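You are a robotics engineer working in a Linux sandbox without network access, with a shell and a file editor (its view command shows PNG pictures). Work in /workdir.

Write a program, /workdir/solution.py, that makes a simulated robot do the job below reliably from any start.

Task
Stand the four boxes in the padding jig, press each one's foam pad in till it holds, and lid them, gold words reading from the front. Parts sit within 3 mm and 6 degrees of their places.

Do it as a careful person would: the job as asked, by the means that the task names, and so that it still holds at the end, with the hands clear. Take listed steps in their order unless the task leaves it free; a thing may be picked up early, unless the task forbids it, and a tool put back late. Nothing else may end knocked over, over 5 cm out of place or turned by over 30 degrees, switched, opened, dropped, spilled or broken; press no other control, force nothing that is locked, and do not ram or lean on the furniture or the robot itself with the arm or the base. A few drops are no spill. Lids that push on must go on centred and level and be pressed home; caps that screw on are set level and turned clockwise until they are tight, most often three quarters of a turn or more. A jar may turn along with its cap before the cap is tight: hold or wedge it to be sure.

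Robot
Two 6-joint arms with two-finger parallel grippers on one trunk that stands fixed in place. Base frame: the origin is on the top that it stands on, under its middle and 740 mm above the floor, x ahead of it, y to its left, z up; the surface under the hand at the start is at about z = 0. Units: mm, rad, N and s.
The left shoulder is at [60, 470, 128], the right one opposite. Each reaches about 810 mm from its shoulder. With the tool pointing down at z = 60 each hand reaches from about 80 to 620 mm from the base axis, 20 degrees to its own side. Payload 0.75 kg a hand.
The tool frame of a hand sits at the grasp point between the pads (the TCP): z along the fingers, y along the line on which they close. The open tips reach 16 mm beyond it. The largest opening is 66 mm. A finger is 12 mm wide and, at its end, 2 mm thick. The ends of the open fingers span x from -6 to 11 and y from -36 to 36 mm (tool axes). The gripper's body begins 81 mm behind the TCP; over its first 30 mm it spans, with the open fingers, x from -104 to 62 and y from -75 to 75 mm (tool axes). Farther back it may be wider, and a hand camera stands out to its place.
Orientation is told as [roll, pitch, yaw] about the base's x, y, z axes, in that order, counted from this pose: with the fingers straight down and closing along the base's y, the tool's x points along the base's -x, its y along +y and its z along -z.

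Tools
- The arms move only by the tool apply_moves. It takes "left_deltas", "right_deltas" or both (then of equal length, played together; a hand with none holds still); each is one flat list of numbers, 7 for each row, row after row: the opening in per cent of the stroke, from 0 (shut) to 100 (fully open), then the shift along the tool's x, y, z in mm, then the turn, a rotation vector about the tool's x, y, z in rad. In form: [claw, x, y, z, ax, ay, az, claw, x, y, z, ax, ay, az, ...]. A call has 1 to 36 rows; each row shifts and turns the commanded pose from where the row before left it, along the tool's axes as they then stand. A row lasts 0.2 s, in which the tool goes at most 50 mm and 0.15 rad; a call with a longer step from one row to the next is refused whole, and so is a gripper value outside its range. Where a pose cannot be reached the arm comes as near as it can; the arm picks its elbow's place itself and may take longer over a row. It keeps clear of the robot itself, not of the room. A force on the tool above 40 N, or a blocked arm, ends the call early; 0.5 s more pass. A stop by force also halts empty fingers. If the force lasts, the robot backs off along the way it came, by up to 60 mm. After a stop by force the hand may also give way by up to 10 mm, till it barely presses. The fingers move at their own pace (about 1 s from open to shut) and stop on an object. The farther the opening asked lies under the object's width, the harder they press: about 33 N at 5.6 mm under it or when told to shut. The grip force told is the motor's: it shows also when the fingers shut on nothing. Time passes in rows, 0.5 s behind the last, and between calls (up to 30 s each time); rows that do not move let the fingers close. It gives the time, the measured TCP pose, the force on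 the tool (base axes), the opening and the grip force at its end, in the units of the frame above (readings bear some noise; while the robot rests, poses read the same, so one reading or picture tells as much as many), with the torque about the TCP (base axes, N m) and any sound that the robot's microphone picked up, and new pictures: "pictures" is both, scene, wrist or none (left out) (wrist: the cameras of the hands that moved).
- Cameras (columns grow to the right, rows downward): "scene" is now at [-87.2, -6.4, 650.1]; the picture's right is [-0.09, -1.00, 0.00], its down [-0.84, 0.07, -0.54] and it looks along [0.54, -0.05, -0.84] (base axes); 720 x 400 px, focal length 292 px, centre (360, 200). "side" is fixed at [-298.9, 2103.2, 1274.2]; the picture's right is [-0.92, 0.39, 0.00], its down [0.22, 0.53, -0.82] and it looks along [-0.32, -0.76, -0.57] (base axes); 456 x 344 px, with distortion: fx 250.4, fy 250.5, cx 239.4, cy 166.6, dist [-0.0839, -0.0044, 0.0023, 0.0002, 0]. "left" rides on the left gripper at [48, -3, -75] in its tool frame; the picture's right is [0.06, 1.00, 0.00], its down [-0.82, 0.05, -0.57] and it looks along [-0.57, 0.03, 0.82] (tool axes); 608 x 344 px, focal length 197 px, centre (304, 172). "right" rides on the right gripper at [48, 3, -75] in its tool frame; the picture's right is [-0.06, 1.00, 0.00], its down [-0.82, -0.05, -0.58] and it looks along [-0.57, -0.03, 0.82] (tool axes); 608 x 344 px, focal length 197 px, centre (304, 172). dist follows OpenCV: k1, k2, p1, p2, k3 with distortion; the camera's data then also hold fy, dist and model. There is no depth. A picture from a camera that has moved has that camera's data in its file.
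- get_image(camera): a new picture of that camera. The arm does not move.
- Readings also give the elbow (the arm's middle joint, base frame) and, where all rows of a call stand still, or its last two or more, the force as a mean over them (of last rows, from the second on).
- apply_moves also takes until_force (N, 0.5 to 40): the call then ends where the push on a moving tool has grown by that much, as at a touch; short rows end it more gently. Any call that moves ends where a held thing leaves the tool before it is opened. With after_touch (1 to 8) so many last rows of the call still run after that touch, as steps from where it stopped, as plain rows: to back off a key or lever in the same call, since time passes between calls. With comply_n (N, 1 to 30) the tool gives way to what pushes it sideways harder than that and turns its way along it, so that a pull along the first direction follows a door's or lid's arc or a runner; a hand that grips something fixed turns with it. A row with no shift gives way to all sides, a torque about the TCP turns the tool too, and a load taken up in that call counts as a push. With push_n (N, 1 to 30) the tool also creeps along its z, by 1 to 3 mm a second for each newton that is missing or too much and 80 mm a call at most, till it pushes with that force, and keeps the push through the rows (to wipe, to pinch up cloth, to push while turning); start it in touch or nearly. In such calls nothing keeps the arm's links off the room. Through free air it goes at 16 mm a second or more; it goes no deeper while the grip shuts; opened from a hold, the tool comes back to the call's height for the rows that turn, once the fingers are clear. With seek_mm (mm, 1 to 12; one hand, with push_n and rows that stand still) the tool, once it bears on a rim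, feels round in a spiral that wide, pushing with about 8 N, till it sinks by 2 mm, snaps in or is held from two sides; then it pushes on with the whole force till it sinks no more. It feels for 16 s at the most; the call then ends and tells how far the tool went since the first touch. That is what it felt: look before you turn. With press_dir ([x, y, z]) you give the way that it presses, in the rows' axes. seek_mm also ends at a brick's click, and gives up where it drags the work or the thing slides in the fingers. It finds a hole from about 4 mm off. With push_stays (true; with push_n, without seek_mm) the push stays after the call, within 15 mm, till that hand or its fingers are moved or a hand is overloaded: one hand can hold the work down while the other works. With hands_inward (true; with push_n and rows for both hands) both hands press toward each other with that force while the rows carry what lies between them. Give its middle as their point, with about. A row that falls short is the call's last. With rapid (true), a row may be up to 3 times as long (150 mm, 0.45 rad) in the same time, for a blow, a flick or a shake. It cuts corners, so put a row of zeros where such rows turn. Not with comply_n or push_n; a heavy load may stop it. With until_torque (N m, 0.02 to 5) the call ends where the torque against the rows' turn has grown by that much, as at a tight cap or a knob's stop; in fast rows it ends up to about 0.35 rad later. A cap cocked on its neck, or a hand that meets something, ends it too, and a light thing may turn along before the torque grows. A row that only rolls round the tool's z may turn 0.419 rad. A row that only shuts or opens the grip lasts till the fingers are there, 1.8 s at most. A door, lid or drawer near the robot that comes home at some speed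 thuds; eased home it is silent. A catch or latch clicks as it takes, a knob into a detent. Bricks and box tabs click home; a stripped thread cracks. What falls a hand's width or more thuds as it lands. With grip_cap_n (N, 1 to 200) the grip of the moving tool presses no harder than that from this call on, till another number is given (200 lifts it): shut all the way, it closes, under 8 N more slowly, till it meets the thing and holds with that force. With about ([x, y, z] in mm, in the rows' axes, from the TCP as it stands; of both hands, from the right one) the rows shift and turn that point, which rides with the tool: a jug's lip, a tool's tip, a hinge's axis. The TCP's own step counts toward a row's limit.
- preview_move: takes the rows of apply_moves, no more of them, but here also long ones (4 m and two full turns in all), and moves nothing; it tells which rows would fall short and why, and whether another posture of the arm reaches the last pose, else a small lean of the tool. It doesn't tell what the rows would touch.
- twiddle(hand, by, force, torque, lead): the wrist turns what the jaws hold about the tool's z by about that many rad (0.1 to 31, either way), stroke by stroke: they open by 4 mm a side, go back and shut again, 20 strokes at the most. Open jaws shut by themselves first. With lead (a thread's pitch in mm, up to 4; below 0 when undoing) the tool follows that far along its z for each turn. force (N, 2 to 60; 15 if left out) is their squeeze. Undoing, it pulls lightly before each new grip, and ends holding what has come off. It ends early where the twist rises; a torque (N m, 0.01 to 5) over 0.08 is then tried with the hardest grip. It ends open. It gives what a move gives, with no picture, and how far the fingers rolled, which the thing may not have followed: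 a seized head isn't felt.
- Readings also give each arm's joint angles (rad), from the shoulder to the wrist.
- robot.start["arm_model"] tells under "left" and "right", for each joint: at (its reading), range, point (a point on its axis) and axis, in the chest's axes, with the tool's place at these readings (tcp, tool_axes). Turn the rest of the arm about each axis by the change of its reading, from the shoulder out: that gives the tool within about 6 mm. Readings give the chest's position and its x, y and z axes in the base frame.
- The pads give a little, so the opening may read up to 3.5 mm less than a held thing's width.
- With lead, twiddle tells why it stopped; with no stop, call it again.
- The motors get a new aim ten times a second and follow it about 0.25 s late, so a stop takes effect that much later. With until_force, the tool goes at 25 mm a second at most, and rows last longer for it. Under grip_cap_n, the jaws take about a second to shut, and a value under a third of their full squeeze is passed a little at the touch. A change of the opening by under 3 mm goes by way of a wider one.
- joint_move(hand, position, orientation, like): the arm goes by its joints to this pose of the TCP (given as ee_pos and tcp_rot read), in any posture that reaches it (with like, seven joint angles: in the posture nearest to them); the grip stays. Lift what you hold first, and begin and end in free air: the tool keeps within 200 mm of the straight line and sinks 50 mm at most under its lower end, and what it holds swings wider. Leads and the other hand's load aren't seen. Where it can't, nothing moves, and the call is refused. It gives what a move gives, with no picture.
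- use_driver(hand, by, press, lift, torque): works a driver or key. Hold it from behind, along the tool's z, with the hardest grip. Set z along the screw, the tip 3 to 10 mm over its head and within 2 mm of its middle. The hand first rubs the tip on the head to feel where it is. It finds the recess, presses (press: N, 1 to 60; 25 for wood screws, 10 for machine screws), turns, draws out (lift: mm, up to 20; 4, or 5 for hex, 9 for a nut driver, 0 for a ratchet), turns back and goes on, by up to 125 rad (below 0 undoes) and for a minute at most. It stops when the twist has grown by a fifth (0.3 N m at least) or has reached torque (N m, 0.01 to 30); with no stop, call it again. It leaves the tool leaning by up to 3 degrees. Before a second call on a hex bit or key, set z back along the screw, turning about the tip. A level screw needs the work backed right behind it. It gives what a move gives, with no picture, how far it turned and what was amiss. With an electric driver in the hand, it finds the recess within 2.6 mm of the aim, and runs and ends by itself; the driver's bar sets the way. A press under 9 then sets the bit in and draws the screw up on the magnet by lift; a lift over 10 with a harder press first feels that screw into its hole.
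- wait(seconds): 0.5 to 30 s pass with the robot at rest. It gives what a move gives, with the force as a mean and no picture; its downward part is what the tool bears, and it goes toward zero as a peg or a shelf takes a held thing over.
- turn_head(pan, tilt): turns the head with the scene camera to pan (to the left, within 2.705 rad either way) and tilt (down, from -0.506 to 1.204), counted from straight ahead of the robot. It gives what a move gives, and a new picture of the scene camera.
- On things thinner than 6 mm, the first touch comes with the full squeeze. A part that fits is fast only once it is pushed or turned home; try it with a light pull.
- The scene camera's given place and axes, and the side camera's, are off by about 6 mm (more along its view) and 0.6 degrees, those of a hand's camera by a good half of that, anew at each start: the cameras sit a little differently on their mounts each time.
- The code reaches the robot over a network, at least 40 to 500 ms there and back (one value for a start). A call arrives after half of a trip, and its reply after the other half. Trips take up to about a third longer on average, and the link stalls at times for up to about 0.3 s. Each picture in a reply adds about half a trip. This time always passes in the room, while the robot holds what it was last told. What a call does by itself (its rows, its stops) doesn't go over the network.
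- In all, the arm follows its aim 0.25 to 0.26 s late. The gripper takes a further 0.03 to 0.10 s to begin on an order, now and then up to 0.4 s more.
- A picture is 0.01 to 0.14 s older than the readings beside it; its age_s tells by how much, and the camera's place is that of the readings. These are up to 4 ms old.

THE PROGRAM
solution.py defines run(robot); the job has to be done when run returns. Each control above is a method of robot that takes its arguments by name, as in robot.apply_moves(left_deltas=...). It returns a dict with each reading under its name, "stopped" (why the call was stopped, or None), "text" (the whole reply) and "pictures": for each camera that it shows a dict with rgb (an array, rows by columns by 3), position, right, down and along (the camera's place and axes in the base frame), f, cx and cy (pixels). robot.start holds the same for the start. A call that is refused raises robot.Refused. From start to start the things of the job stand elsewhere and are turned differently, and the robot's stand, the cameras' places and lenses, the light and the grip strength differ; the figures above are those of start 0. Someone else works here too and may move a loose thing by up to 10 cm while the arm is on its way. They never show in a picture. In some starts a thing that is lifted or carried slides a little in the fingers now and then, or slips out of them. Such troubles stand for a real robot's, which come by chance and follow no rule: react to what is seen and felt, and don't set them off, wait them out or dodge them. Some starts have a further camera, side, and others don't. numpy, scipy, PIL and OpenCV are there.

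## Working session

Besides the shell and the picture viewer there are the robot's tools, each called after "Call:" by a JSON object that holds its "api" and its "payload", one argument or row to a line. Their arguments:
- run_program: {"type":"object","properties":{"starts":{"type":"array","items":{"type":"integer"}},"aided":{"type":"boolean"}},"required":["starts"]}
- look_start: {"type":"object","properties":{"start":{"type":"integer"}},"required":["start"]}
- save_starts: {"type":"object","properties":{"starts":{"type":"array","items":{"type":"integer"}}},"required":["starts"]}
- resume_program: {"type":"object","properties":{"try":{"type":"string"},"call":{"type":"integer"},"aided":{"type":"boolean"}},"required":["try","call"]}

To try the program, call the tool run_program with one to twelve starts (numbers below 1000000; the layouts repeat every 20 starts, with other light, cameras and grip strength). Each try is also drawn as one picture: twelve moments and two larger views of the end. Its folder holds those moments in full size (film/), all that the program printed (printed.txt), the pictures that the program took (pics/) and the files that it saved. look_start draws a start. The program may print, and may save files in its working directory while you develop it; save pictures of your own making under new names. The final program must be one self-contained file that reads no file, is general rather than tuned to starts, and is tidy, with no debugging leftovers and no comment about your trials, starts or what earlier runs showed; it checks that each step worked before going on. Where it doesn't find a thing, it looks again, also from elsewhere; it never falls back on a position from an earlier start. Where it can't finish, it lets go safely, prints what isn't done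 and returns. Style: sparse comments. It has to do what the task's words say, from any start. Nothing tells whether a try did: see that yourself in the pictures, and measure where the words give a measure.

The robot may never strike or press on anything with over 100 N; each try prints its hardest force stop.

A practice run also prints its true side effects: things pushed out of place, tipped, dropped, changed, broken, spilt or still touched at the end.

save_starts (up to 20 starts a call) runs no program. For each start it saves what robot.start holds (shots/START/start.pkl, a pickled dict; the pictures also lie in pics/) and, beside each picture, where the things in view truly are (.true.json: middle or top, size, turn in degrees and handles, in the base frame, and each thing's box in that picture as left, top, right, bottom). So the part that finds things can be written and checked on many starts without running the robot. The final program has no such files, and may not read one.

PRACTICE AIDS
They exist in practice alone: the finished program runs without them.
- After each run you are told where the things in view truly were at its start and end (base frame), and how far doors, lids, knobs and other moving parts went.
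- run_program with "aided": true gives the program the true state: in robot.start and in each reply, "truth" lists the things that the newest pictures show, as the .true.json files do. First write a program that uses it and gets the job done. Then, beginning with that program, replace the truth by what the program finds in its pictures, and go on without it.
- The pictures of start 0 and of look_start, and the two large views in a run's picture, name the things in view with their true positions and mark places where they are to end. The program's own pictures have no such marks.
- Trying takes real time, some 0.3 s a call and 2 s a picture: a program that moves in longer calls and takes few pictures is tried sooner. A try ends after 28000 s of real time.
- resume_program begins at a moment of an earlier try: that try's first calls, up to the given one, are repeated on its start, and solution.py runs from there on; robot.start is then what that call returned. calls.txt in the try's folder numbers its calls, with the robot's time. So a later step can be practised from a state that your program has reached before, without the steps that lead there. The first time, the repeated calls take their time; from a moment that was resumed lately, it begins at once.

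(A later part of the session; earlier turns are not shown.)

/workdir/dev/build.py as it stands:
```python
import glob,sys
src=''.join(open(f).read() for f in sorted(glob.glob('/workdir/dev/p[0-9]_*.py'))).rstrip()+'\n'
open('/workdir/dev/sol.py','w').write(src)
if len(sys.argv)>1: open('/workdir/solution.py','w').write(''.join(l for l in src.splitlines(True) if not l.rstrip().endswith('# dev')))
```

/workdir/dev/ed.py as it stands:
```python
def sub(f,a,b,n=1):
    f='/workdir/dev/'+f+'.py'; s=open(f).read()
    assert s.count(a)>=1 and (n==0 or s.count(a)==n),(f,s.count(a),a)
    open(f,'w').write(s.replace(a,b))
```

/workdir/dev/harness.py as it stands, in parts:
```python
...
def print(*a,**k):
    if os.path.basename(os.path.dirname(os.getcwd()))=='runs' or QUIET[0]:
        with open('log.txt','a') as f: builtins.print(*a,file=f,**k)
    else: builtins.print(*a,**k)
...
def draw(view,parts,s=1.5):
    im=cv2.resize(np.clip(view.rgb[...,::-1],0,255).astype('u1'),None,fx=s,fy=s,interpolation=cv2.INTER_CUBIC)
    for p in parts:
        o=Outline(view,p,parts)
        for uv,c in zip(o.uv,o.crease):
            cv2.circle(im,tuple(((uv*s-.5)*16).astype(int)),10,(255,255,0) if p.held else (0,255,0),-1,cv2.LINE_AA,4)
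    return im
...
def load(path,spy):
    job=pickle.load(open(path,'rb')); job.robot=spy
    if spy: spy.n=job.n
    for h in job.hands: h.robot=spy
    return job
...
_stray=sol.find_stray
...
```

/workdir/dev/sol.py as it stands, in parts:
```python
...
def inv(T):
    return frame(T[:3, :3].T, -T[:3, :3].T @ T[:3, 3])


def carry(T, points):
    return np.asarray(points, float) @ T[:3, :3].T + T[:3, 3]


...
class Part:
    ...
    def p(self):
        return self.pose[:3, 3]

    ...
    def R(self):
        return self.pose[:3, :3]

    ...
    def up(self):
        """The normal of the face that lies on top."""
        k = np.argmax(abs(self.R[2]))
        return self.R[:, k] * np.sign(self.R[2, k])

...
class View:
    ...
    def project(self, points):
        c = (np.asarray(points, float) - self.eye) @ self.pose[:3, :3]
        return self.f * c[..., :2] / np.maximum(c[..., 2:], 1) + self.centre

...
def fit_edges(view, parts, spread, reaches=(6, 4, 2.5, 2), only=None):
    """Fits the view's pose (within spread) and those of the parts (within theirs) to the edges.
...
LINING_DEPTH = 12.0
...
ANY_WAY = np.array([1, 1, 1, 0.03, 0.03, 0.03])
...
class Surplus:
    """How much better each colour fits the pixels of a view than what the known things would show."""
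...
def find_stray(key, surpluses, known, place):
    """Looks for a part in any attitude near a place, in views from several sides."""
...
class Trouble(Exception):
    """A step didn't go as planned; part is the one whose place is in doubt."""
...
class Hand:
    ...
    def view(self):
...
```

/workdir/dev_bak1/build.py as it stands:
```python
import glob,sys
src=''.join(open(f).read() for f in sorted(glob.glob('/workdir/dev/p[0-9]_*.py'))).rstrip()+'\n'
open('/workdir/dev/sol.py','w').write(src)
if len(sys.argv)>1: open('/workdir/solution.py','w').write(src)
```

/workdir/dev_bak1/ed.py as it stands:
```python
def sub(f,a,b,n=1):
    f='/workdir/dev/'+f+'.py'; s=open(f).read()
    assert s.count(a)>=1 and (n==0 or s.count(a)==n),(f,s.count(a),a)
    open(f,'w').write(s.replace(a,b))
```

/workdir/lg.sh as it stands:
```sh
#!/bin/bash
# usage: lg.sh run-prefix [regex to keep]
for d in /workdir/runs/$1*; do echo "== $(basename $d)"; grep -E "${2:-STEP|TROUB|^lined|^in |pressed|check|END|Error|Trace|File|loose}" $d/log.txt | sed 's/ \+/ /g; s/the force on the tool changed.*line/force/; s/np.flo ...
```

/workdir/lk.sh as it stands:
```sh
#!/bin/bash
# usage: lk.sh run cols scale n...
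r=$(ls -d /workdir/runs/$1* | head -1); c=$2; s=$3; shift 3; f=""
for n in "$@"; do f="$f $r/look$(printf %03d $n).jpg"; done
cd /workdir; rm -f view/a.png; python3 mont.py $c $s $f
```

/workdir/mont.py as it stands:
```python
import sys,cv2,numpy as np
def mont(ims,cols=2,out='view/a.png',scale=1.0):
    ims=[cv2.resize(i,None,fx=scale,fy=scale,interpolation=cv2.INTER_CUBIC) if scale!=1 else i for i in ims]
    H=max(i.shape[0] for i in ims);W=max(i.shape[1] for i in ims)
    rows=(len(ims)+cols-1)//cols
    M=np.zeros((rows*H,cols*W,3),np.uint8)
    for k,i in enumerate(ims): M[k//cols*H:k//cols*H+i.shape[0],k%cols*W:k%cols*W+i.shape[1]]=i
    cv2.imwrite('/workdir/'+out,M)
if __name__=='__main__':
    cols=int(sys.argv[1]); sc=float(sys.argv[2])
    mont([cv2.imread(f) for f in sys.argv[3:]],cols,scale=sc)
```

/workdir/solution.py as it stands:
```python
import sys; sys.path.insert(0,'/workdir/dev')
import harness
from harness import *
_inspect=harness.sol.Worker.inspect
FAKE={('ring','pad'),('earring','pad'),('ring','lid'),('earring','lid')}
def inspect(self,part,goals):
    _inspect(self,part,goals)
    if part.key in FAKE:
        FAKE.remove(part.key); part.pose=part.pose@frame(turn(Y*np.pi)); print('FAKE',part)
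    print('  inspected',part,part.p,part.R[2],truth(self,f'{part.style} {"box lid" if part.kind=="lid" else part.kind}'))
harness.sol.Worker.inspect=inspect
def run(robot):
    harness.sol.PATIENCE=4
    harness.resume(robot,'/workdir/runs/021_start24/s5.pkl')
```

```bash
cd /workdir && ls runs/026_start24/look3[4-7]*jpg | tr '\n' ' ' | sed 's#runs/026_start24/look##g; s/.jpg//g'; python3 - <<'E'
import cv2,numpy as np,glob
a=cv2.imread('runs/026_start24/stray365.jpg')
fs=sorted(glob.glob('runs/026_start24/look3[4-6]*.jpg'))
print(fs)
E
sed -n '/FAKE ring lid/,/stray#365/p' runs/026_start24/log.txt | grep -v "lift" | cut -c1-220
```

```text
344 345 347 350 351 355 363 364 365 366 374 376 378 379 ['runs/026_start24/look344.jpg', 'runs/026_start24/look345.jpg', 'runs/026_start24/look347.jpg', 'runs/026_start24/look350.jpg', 'runs/026_start24/look351.jpg', 'runs/026_start24/look355.jpg', 'runs/026_start24/look363.jpg', 'runs/026_start24/look364.jpg', 'runs/026_start24/look365.jpg', 'runs/026_start24/look366.jpg']
FAKE ring lid
  inspected ring lid [ 208.08 -333.21   10.  ] [-0.  0. -1.] [([172.0, -187.0, 10.0], -75.0, 0), ([203.0, -333.0, 10.0], -3.0, 0)]
  look#333 r  at [ 209.62 -307.78   76.33] d [-0.41 -0.22 -0.2 ] [-0.17  0.    0.14] | jig:1.00/13 rlid:1.00/106 rlid:1.00/75 elid:1.00/24 elid:1.00/54
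  look#335 r  at [ 210.04 -308.16   44.95] d [ 0.06 -0.35 -0.13] [-0.2   0.06 -0.08] | rlid:1.00/108 rlid:1.00/58 elid:1.00/9
  #336 right {'until_force': 12} pos [204.7, -303.0, 20.5] F [1.3, 0.1, 0.8] w 65.9 0.0  
  #337 right {'grip_cap_n': 14} pos [204.3, -303.5, 19.4] F [-0.9, -1.0, 1.7] w 54.7 13.1  
  look#338 r  at [ 209.23 -307.45   44.24] d [-0.22  0.11 -0.03] [0.01 0.07 0.02] | rlid*:1.00/85 rlid:1.00/38 elid:1.00/9 | grip [16.02 -0.47 22.36] [ -0.03 -28.99  -0.14]
  look#339 r  at [ 271.4  -313.18   68.15] d [ 3.12 -1.74  0.04] [-0.29 -0.19 -0.77] | jig:0.81/21 rlid*:1.00/85 rlid:0.96/70 elid:0.99/70 | grip [16.18 -0.39 22.13] [  0.   -29.86  -0.14]
  #340 right {'until_force': 7} pos [260.4, -310.6, 47.2] F [1.5, -0.4, -0.5] w 54.7 12.9 STOP stopped in row 5 (right hand): the force on the tool changed by as much as was asked; the commanded pose now lies on the row'
  #341 right {'grip_cap_n': 5} pos [259.3, -311.3, 46.5] F [1.7, 0.1, -1.5] w 65.9 0.1  
  look#344 r  at [ 273.91 -301.33  113.95] d [0.07 1.28 0.24] [-0.62  0.31  0.34] | jig:0.98/46 rlid:1.00/76 elid:1.00/65 elid:1.00/60 rbox:0.72/59
  inspected ring lid [ 274.07 -300.94   27.65] [-0.  1. -0.] [([172.0, -187.0, 10.0], -75.0, 0), ([268.0, -301.0, 28.0], -4.0, 90)]
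  look#345 r  at [ 275.1  -292.15  111.61] d [-0.12 -0.76 -0.17] [-0.11 -0.05  0.32] | jig:0.99/92 rlid:1.00/71 rlid:1.00/31 elid:1.00/33 elid:0.99/112 rbox:0.80/9
  look#347 r  at [ 274.31 -291.48   78.52] d [-0.27 -0.58 -0.34] [-0.03  0.04 -0.09] | jig:0.99/80 rlid:1.00/74 rlid:0.65/32 elid:1.00/51 elid:1.00/84
  #348 right {'until_force': 12} pos [268.7, -287.8, 37.1] F [-0.5, 0.3, 1.5] w 65.9 0.1  
  #349 right {'grip_cap_n': 14} pos [268.3, -288.4, 35.4] F [0.9, 1.1, 4.2] w 54.4 11.4  
  look#350 r  at [ 274.58 -290.65   75.12] d [-0.04  0.02 -0.34] [ 0.08 -0.03 -0.  ] | jig:0.85/72 rlid*:0.94/52 elid:1.00/55 elid:1.00/75 | grip [ 2.45 -0.13 13.03] [ -0.02 -29.73  -0.08]
  look#351 r  at [ 290.45 -282.7    39.02] d [ 1.16 -2.9   0.24] [-0.91 -0.02 -1.23] | rlid*:0.92/36 rlid:0.98/44 elid:0.98/62 rbox:0.72/33 ebox:0.68/41 | grip [ 2.46  0.01 13.29] [-90.91 -90.85  52.2 ]
  #352 right {'until_force': 7} pos [280.5, -281.2, 19.0] F [-1.1, -1.1, 5.2] w 54.4 11.3  
  #353 right {'grip_cap_n': 5} pos [279.6, -281.0, 17.4] F [0.1, 0.1, 1.5] w 65.9 0.0  
  look#355 r  at [ 291.28 -277.9    76.1 ] d [ 0.21 -1.1  -1.72] [-1.14  1.37  0.69] | rlid:0.76/109 rlid:1.00/31 elid:1.00/82
marks ring lid 0.00
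Trouble: the words on the ring lid were not seen.
  #356 right {'grip_cap_n': 200} pos [285.2, -277.2, 73.7] F [0.3, -0.2, 0.3] w 65.9 0.0  
  look#363 r  at [ 291.32 -313.73  148.77] d [ 0.05 -2.08  0.66] [ 0.49 -0.8  -0.2 ] | jig:0.95/61 elid:1.00/70 rlid:0.98/22 rbox:0.75/31 rbox:0.95/30 ebox:0.89/18 ebox:0.87/42 rpad:0.71/11 epad:0.97/12 epad:0.97/12
  look#364 r  at [ 248.96 -298.61  149.73] d [-2.02 -0.13 -0.86] [-0.56  0.27 -0.14] | jig:0.86/55 elid:1.00/37 rlid:1.00/80 elid:1.00/72 ebox:0.88/34 ebox:0.86/20 epad:0.92/15
  look#365 r  at [ 244.06 -257.41  148.62] d [-0.22  1.07 -1.2 ] [-0.16  0.32 -0.01] | jig:1.00/52 elid:1.00/51 elid:1.00/48 rbox:0.69/50 ebox:0.78/75 ebox:0.90/52 epad:0.97/28 epad:0.94/14
  stray#365 took 2.0 TRUTH [([287.0, -275.0, 14.0], -4.0, 172)]
```

```bash
cd /workdir && ./lk.sh 026 2 0.9 344 351 355 364
```

```text
(no output)
```

View /workdir/view/a.png

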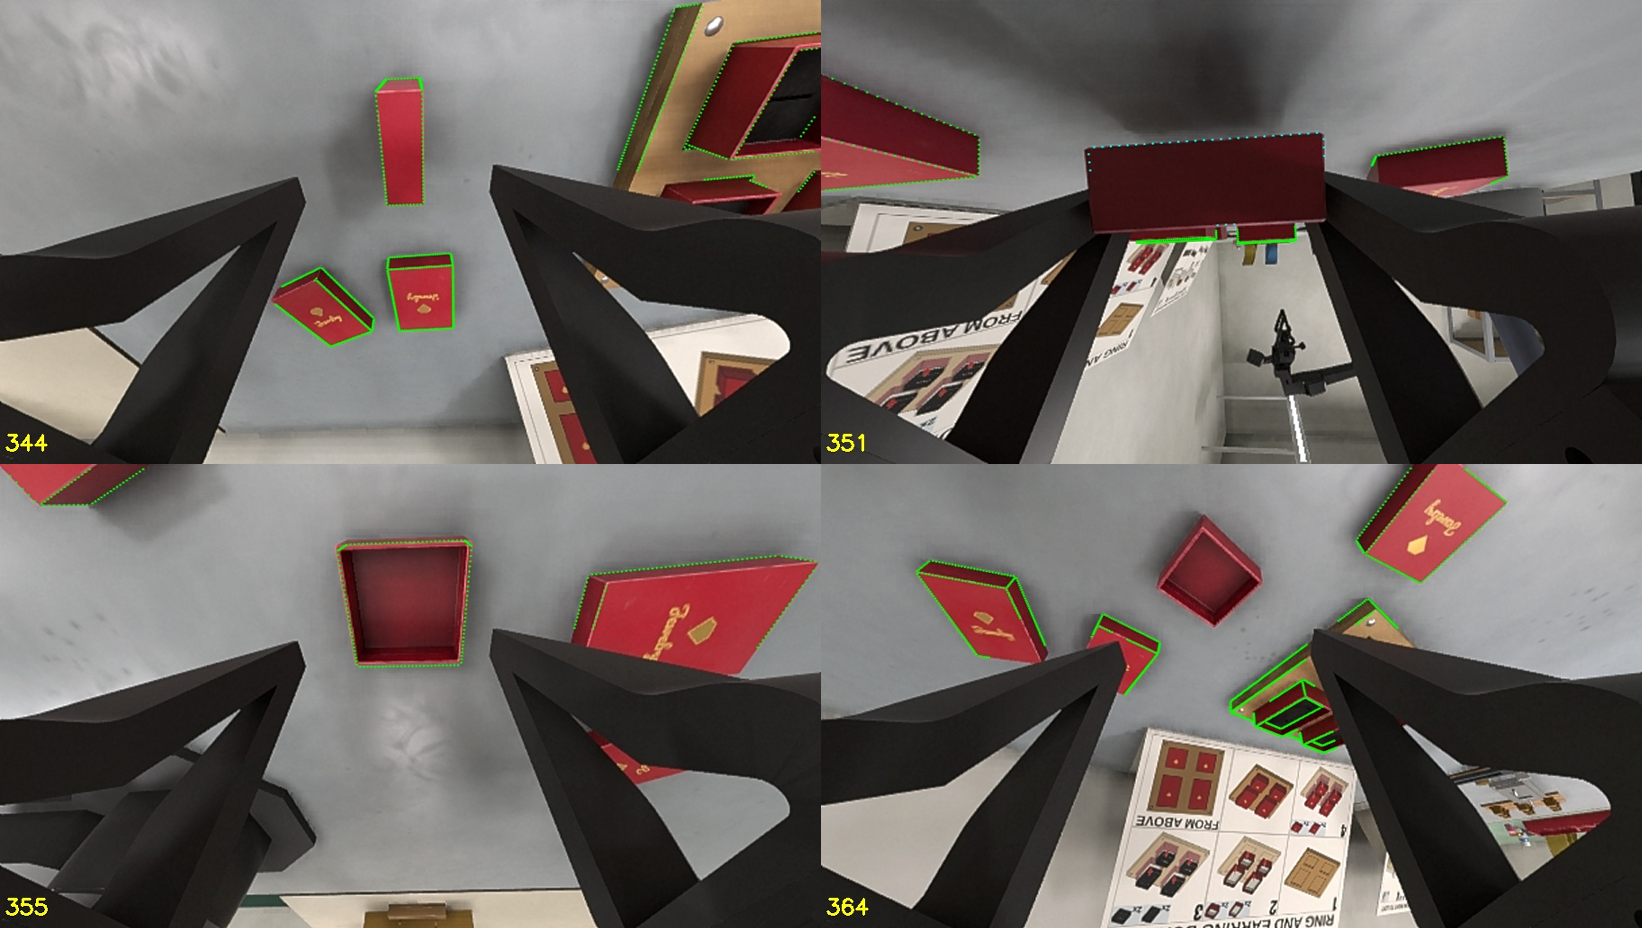

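```bash
cd /workdir && cat > dev/t18.py <<'E'
from harness import *
import glob
ims=[]
for f in sys.argv[1:]:
    key,views,known,place,leaflet,tr=pickle.load(open(f,'rb'))
    t=time.time(); p=sol.find_stray(key,[Surplus(v,known,leaflet) for v in views],known,place)
    print(f[-22:],p,p.p,p.R[2],round(p.score),round(p.found,2),round(time.time()-t,1),[(t['centre'],t['yaw'],t['tilt']) for t in tr or [] if np.linalg.norm(np.subtract(t['centre'],p.p))<30 and t['name'].split()[-1]==p.kind])
    p.held=True; row=[]
    for v in views:
        im=draw(v,known+[p],3); c=(v.project(p.p)*3).astype(int); row.append(cv2.getRectSubPix(im,(400,400),tuple(map(float,c))))
    ims.append(np.hstack((row*2)[:3]))
cv2.imwrite('/workdir/view/a.png',np.vstack(ims[:3]))
E
cd dev && python3 t18.py ../runs/026_start24/stray365.pkl; tail -3 ../runs/026_start24/calls.txt; ls ../runs/026_start24/film
```

```text
6_start24/stray365.pkl ring lid [ 294.32 -275.88    5.07] [ 0.01 -0.01  1.  ] 2410 0.94 3.8 [([287.0, -275.0, 14.0], -4.0, 172)]
468 1621.9 s apply_moves
469 1623.7 s apply_moves
470 1629.9 s apply_moves
00_353s.png
01_449s.png
02_625s.png
03_770s.png
04_1069s.png
05_1162s.png
06_1278s.png
07_1360s.png
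08_1453s.png
09_1524s.png
10_1590s.png
11_1630s.png
```

View /workdir/view/a.png

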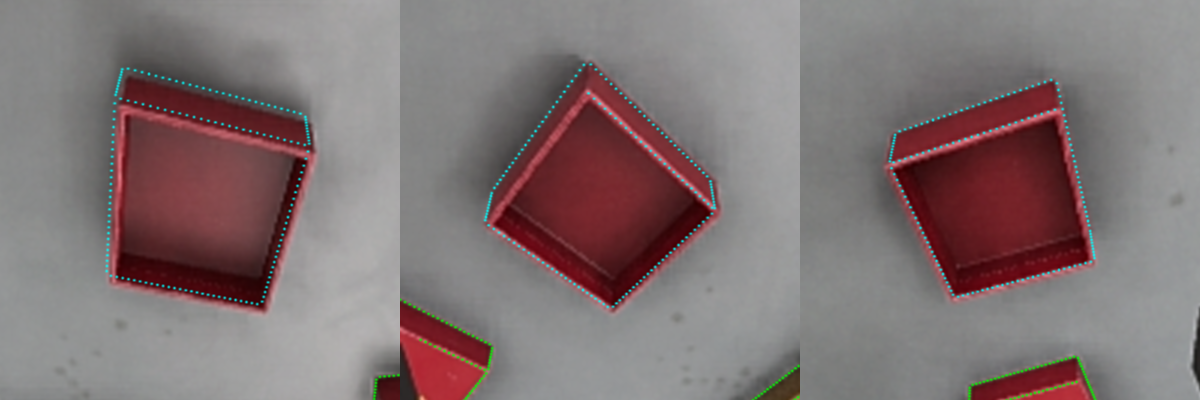

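```bash
cd /workdir/dev && cat > t19.py <<'E'
from harness import *
import harness
for f in sys.argv[1:]:
    key,views,known,place,leaflet,tr=pickle.load(open(f,'rb'))
    S=[Surplus(v,known,leaflet) for v in views]
    keep=sol.fit_edges; sol.fit_edges=lambda *a,**k:None
    p=harness._stray(key,S,known,place); sol.fit_edges=keep
    jig=known[0]
    print(f[-22:],'pixel',p,p.p,p.R[2],round(p.score),[(t['centre'],t['yaw'],t['tilt']) for t in tr or [] if np.linalg.norm(np.subtract(t['centre'],p.p))<30 and t['name'].split()[-1]==p.kind])
    p0=p.pose
    for k,n in ((1,2),(0.15,6),(0.05,10)):
        p.pose=p0; p.spread=k*ANY_WAY; fs=[]
        for v in views*n: fit_edges(v,known+[p],np.zeros(6),(3,),[p]); fs.append(p.found)
        print('   ',k,p.p,p.R[2],np.round(fs[-3:],2))
E
python3 t19.py ../runs/026_start24/stray365.pkl ../runs/026_start24/stray380.pkl ../runs/025_start24/stray{346,396,448,503}.pkl ../runs/022_start24/stray1{39,79}.pkl ../runs/024_start24/stray296.pkl; grep -c . ../runs/026_start24/log.txt; grep "^  inspected ring lid\|TRUTH" ../runs/026_start24/log.txt | tail -8 | cut -c1-200
```

```text
6_start24/stray365.pkl pixel ring lid [ 292.64 -275.63    9.62] [-0.  0.  1.] 2604 [([287.0, -275.0, 14.0], -4.0, 172)]
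    1 [ 294.32 -275.91    5.03] [ 0. -0.  1.] [0.9  1.   0.94]
    0.15 [ 292.56 -275.79    8.84] [-0.01 -0.    1.  ] [0.8  0.87 0.76]
    0.05 [ 292.53 -275.78    9.44] [-0.01  0.    1.  ] [0.72 0.69 0.63]
6_start24/stray380.pkl pixel ring lid [ 292.57 -275.6     9.29] [-0.   -0.01  1.  ] 2644 [([287.0, -275.0, 14.0], -4.0, 172)]
    1 [ 294.02 -275.76    5.1 ] [0. 0. 1.] [0.9  1.   0.94]
    0.15 [ 292.59 -275.76    8.47] [-0.01 -0.01  1.  ] [0.82 0.95 0.72]
    0.05 [ 292.5  -275.73    9.1 ] [-0.01 -0.01  1.  ] [0.76 0.76 0.57]
5_start24/stray346.pkl pixel ring lid [292.65 -89.32  46.73] [ 0.4  -0.35  0.85] 2778 [([287.0, -90.0, 45.0], -86.0, 33)]
    1 [292.57 -88.14  45.74] [ 0.38 -0.4   0.83] [1. 1. 1.]
    0.15 [292.56 -88.75  46.7 ] [ 0.39 -0.36  0.85] [0.95 1.   0.86]
    0.05 [292.67 -89.18  46.78] [ 0.4  -0.35  0.85] [0.96 1.   0.73]
5_start24/stray396.pkl pixel ring lid [305.95 -15.43  51.72] [-0.03 -0.02  1.  ] 3390 [([300.0, -16.0, 50.0], -90.0, 6)]
    1 [306.7  -14.4   49.27] [-0.1   0.01  0.99] [1.   0.98 1.  ]
    0.15 [306.03 -15.34  51.8 ] [-0.04 -0.02  1.  ] [0.66 0.8  0.76]
    0.05 [305.96 -15.38  51.77] [-0.03 -0.02  1.  ] [0.63 0.74 0.74]
5_start24/stray448.pkl pixel earring lid [368.24 -96.35  36.44] [-0.22  0.02  0.98] 4092 [([362.0, -97.0, 37.0], -89.0, 18)]
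    1 [367.86 -96.34  35.89] [-0.31 -0.    0.95] [0.99 0.97 0.99]
    0.15 [367.75 -96.59  35.8 ] [-0.24  0.01  0.97] [0.85 0.86 0.93]
    0.05 [368.08 -96.48  36.28] [-0.22  0.02  0.97] [0.77 0.46 0.9 ]
5_start24/stray503.pkl pixel earring lid [347.82  58.83  17.72] [0.33 0.01 0.95] 3978 [([343.0, 57.0, 17.0], -90.0, 20)]
    1 [347.46  58.92  16.78] [0.35 0.   0.93] [1. 1. 1.]
    0.15 [347.87  59.16  17.33] [0.33 0.01 0.94] [1. 1. 1.]
    0.05 [347.81  59.14  17.53] [0.33 0.01 0.95] [1.   0.98 1.  ]
2_start24/stray139.pkl pixel ring pad [ 274.14 -103.33   44.81] [-0.22 -0.1   0.97] 2051 [([268.0, -105.0, 44.0], 90.0, 16)]
    1 [ 273.51 -102.82   46.3 ] [-0.25  0.    0.97] [0.99 0.98 1.  ]
    0.15 [ 274.55 -103.06   45.  ] [-0.22 -0.1   0.97] [0.78 0.87 0.99]
    0.05 [ 274.33 -103.26   44.91] [-0.22 -0.1   0.97] [0.78 0.84 0.98]
2_start24/stray179.pkl pixel ring pad [306.68 -14.09  48.59] [-0.03  0.67  0.74] 1919 [([301.0, -15.0, 48.0], -90.0, 42)]
    1 [307.35 -13.83  47.77] [0.   0.67 0.74] [0.81 0.79 0.9 ]
    0.15 [306.61 -14.01  48.89] [-0.02  0.67  0.74] [0.73 0.77 0.93]
    0.05 [306.69 -14.08  48.73] [-0.02  0.67  0.74] [0.7  0.74 0.92]
4_start24/stray296.pkl pixel earring pad [351.44 -12.68  34.03] [-0.08 -0.44  0.9 ] 2594 [([345.0, -15.0, 35.0], 89.0, 27)]
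    1 [351.7  -12.84  33.94] [ 0.01 -0.45  0.89] [0.66 0.88 0.94]
    0.15 [351.34 -12.46  34.27] [-0.07 -0.45  0.89] [0.54 0.78 0.8 ]
    0.05 [351.44 -12.58  34.1 ] [-0.08 -0.44  0.89] [0.56 0.75 0.77]
367
  stray#380 took 2.1 TRUTH [([287.0, -275.0, 14.0], -4.0, 172)]
  stray#391 took 2.0 TRUTH [([287.0, -275.0, 14.0], -4.0, 172)]
  inspected ring lid [ 175.33 -185.83   10.  ] [0. 0. 1.] [([172.0, -187.0, 10.0], -75.0, 0), ([287.0, -275.0, 14.0], -4.0, 172)]
TRUTH [([172.0, -187.0, 10.0], -75.0, 0), ([287.0, -275.0, 14.0], -4.0, 172)] mine [ 273.66 -104.4    35.  ]
  stray#427 took 2.3 TRUTH [([287.0, -275.0, 14.0], -4.0, 172)]
  stray#442 took 2.3 TRUTH [([287.0, -275.0, 14.0], -4.0, 172)]
  stray#453 took 2.2 TRUTH [([287.0, -275.0, 14.0], -4.0, 172)]
  stray#466 took 2.7 TRUTH [([287.0, -275.0, 14.0], -4.0, 172)]
```

```bash
cd /workdir/dev && python3 - <<'E'
from ed import sub
sub('p4_find',"    if part.mouth and carry(inv(part.pose), view.eye)[2] * part.mouth > part.half[2]:","    if part.kind == 'box' and carry(inv(part.pose), view.eye)[2] > part.half[2]:")
sub('p4_find',"square + Z * part.mouth * (part.half[2] - depth))","square + Z * (part.half[2] - depth))")
sub('p4_find',"CORNERS[:, 2] == part.mouth]","CORNERS[:, 2] > 0]")
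sub('p4_find',"lining = hollow & ((o[2] + far * d[2]) * part.mouth < half[2] - LINING_DEPTH) & (part.mouth != 0)","lining = hollow & (o[2] + far * d[2] < half[2] - LINING_DEPTH) & (part.kind == 'box')")
sub('p4_find',"(part.kind == 'pad' and R[best, 2, 2] < 0)","(part.kind != 'box' and R[best, 2, 2] < 0)")
sub('p8_job','''            if fit < 0.35 and part.kind == 'lid':
                raise Trouble(f'the words on the {part} were not seen', part)
            part.pose = pose if fit >= 0.35 else''','''            part.pose = pose if fit > 0.35 else''')
sub('p7_plan',"height * (1.3 if abs(up[2]) > 0.5 and part.mouth else 1))","height * (1 - 0.3 * part.mouth * up[2]))")
sub('p7_plan',"balance + 0.15 and","balance + 0.1 and")
E
python3 build.py; python3 t17.py | tail -12; cd ..; sed -i "s/^FAKE=.*/FAKE={('earring','lid')}/; s#021_start24/s5.pkl#026_start24/k365.pkl#" solution.py
```

```text
('ring', 'pad') down  tl tl
('ring', 'pad') sideY  tl
('ring', 'pad') sideX  tl
('earring', 'pad') down  tl tl
('earring', 'pad') sideY  tl
('earring', 'pad') sideX  tl
('ring', 'lid') down  tl tl
('ring', 'lid') sideY  tl
('ring', 'lid') sideX  tl
('earring', 'lid') down  tl tl
('earring', 'lid') sideY  tl
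('earring', 'lid') sideX  tl
```

Call:
{"api": "resume_program", "payload": {
  "try": "026_start24",
  "call": 365,
  "aided": true
}}

```text
start 24: the program ran to its end; ended at 2055 s after 263 calls; force stops 0; side effects: none; picture: runs/027_start24/film.png
truly, at the start (base frame, mm): 
truly, at the end (base frame, mm): ring box middle [268.0, -106.0, 26.0], turned 0.0 degrees; ring box lid middle [268.0, -15.0, 35.0], turned -90.0 degrees; ring box middle [268.0, -14.0, 26.0], turned 0.0 degrees; ring box lid middle [268.0, -106.0, 35.0], turned -90.0 degrees; earring box middle [361.0, -106.0, 23.0], turned -90.0 degrees; earring box lid middle [361.0, -106.0, 31.0], turned -90.0 degrees; earring box middle [360.0, -15.0, 23.0], turned 90.0 degrees; earring box lid middle [360.0, -14.0, 31.0], turned -90.0 degrees; earring pad middle [360.0, -15.0, 19.0], turned -90.0 degrees; earring pad middle [361.0, -106.0, 19.0], turned 90.0 degrees; spacer middle [249.0, 530.0, 11.0], turned -86.0 degrees; clamp frame middle [334.0, 438.0, 16.0], turned 0.0 degrees; frame rest middle [334.0, 438.0, 6.0], turned -90.0 degrees; thumb nut middle [319.0, 525.0, 7.0], turned 90.0 degrees; thumb nut middle [389.0, 525.0, 7.0], turned 90.0 degrees; type holder middle [284.0, 700.0, 19.0], turned -90.0 degrees
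```

```bash
cd /workdir; ./lg.sh 027 'STEP|Troub|FAKE|inspected|stray|pressed|END|Error|File|place|marks' 90
```

```text
== 027_start24
STEP (('ring', 45, -52.3), 'lid') call 365
marks ring lid 0.00
 inspected ring lid [ 292.83 -276.02 10. ] [-0. -0. -1.] []
 inspected ring lid [ 284.23 -326.14 27.65] [-0. -1. 0.] [([172.0, -187.0, 10.0], -75.0, 0
marks ring lid 0.81
 inspected ring lid [ 286.43 -319.21 10. ] [ 0. -0. 1.] [([172.0, -187.0, 10.0], -75.0, 0)
pressed ring lid 0.98 
The ring lid is in its place.
STEP (('ring', -45, -52.3), 'lid') call 413
marks ring lid 0.82
 inspected ring lid [ 176.34 -185.51 10. ] [0. 0. 1.] [([172.0, -187.0, 10.0], -75.0, 0), 
pressed ring lid 1.73 
The ring lid is in its place.
STEP (('earring', 45, 39.5), 'lid') call 436
marks earring lid 0.82
FAKE earring lid
 inspected earring lid [ 438.14 -401.5 8. ] [-0. 0. -1.] [([419.0, -302.0, 8.0], -91.0, 0)
 inspected earring lid [ 289.67 -321.41 42.65] [-0. -1. 0.] [([419.0, -302.0, 8.0], -91.0,
marks earring lid 0.00
 inspected earring lid [ 290.31 -261.47 8. ] [-0. 0. -1.] [([419.0, -302.0, 8.0], -91.0, 0
Trouble: the earring lid is not where it was.
STEP (('earring', 45, 39.5), 'lid') call 476
marks earring lid 0.81
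 inspected earring lid [ 424.56 -302.87 8. ] [0. 0. 1.] [([419.0, -302.0, 8.0], -91.0, 0),
pressed earring lid 0.96 
The earring lid is in its place.
STEP (('earring', -45, 39.5), 'lid') call 495
Trouble: the earring lid is not where it was.
STEP (('earring', -45, 39.5), 'lid') call 502
Trouble: the earring lid is not where it was.
 stray#514 took 2.6 TRUTH [([297.0, -259.0, 43.0], -156.0, 90)]
stray earring lid [ 302.31 -258.53 41.95] [ 0. -1. 0.] 2539.45 0.86
STEP (('earring', -45, 39.5), 'lid') call 514
 inspected earring lid [ 301.99 -258.21 42.65] [ 0. -1. 0.] [([361.0, -106.0, 31.0], -90.0
marks earring lid 0.00
 inspected earring lid [ 287.75 -301.23 8. ] [-0. 0. -1.] [([361.0, -106.0, 31.0], -90.0, 
 inspected earring lid [ 288.89 -302.63 42.65] [-0. 1. 0.] [([361.0, -106.0, 31.0], -90.0,
Trouble: the fingers met something at the earring lid.
 stray#553 took 2.2 TRUTH [([272.0, -306.0, 43.0], -156.0, 90)]
stray earring lid [ 279.3 -307.49 42.76] [-0.01 -1. -0.01] 2389.13 0.77
STEP (('earring', -45, 39.5), 'lid') call 555
 inspected earring lid [ 279.02 -304.73 42.65] [-0. -1. -0.] [([361.0, -106.0, 31.0], -90.
marks earring lid 0.00
 inspected earring lid [ 292.27 -253.05 8. ] [ 0. -0. -1.] [([361.0, -106.0, 31.0], -90.0,
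Trouble: the earring lid is not where it was.
 stray#578 took 3.5 TRUTH [([289.0, -256.0, 8.0], -157.0, 180)]
stray earring lid [ 295.74 -255.18 2.49] [0.02 0.02 1. ] 3262.76 0.85
STEP (('earring', -45, 39.5), 'lid') call 578
marks earring lid 0.00
 inspected earring lid [ 295.4 -256.25 8. ] [-0. 0. -1.] [([361.0, -106.0, 31.0], -90.0, 0
 inspected earring lid [ 283.78 -260.94 42.65] [-0. 1. 0.] [([361.0, -106.0, 31.0], -90.0,
marks earring lid 0.81
 inspected earring lid [ 275.45 -261.58 8. ] [0. 0. 1.] [([361.0, -106.0, 31.0], -90.0, 0)
pressed earring lid 1.24 
The earring lid is in its place.
END 12 call 628
```

```bash
cd /workdir; wc -l dev/p*.py; cat dev/build.py
```

```text
   72 dev/p1_base.py
  321 dev/p2_vision.py
   36 dev/p3_arm.py
  332 dev/p4_find.py
  260 dev/p5_hand.py
  175 dev/p6_bench.py
  192 dev/p7_plan.py
  243 dev/p8_job.py
  160 dev/p9_run.py
 1791 total
import glob,sys
src=''.join(open(f).read() for f in sorted(glob.glob('/workdir/dev/p[0-9]_*.py'))).rstrip()+'\n'
open('/workdir/dev/sol.py','w').write(src)
if len(sys.argv)>1: open('/workdir/solution.py','w').write(''.join(l for l in src.splitlines(True) if not l.rstrip().endswith('# dev')))
```

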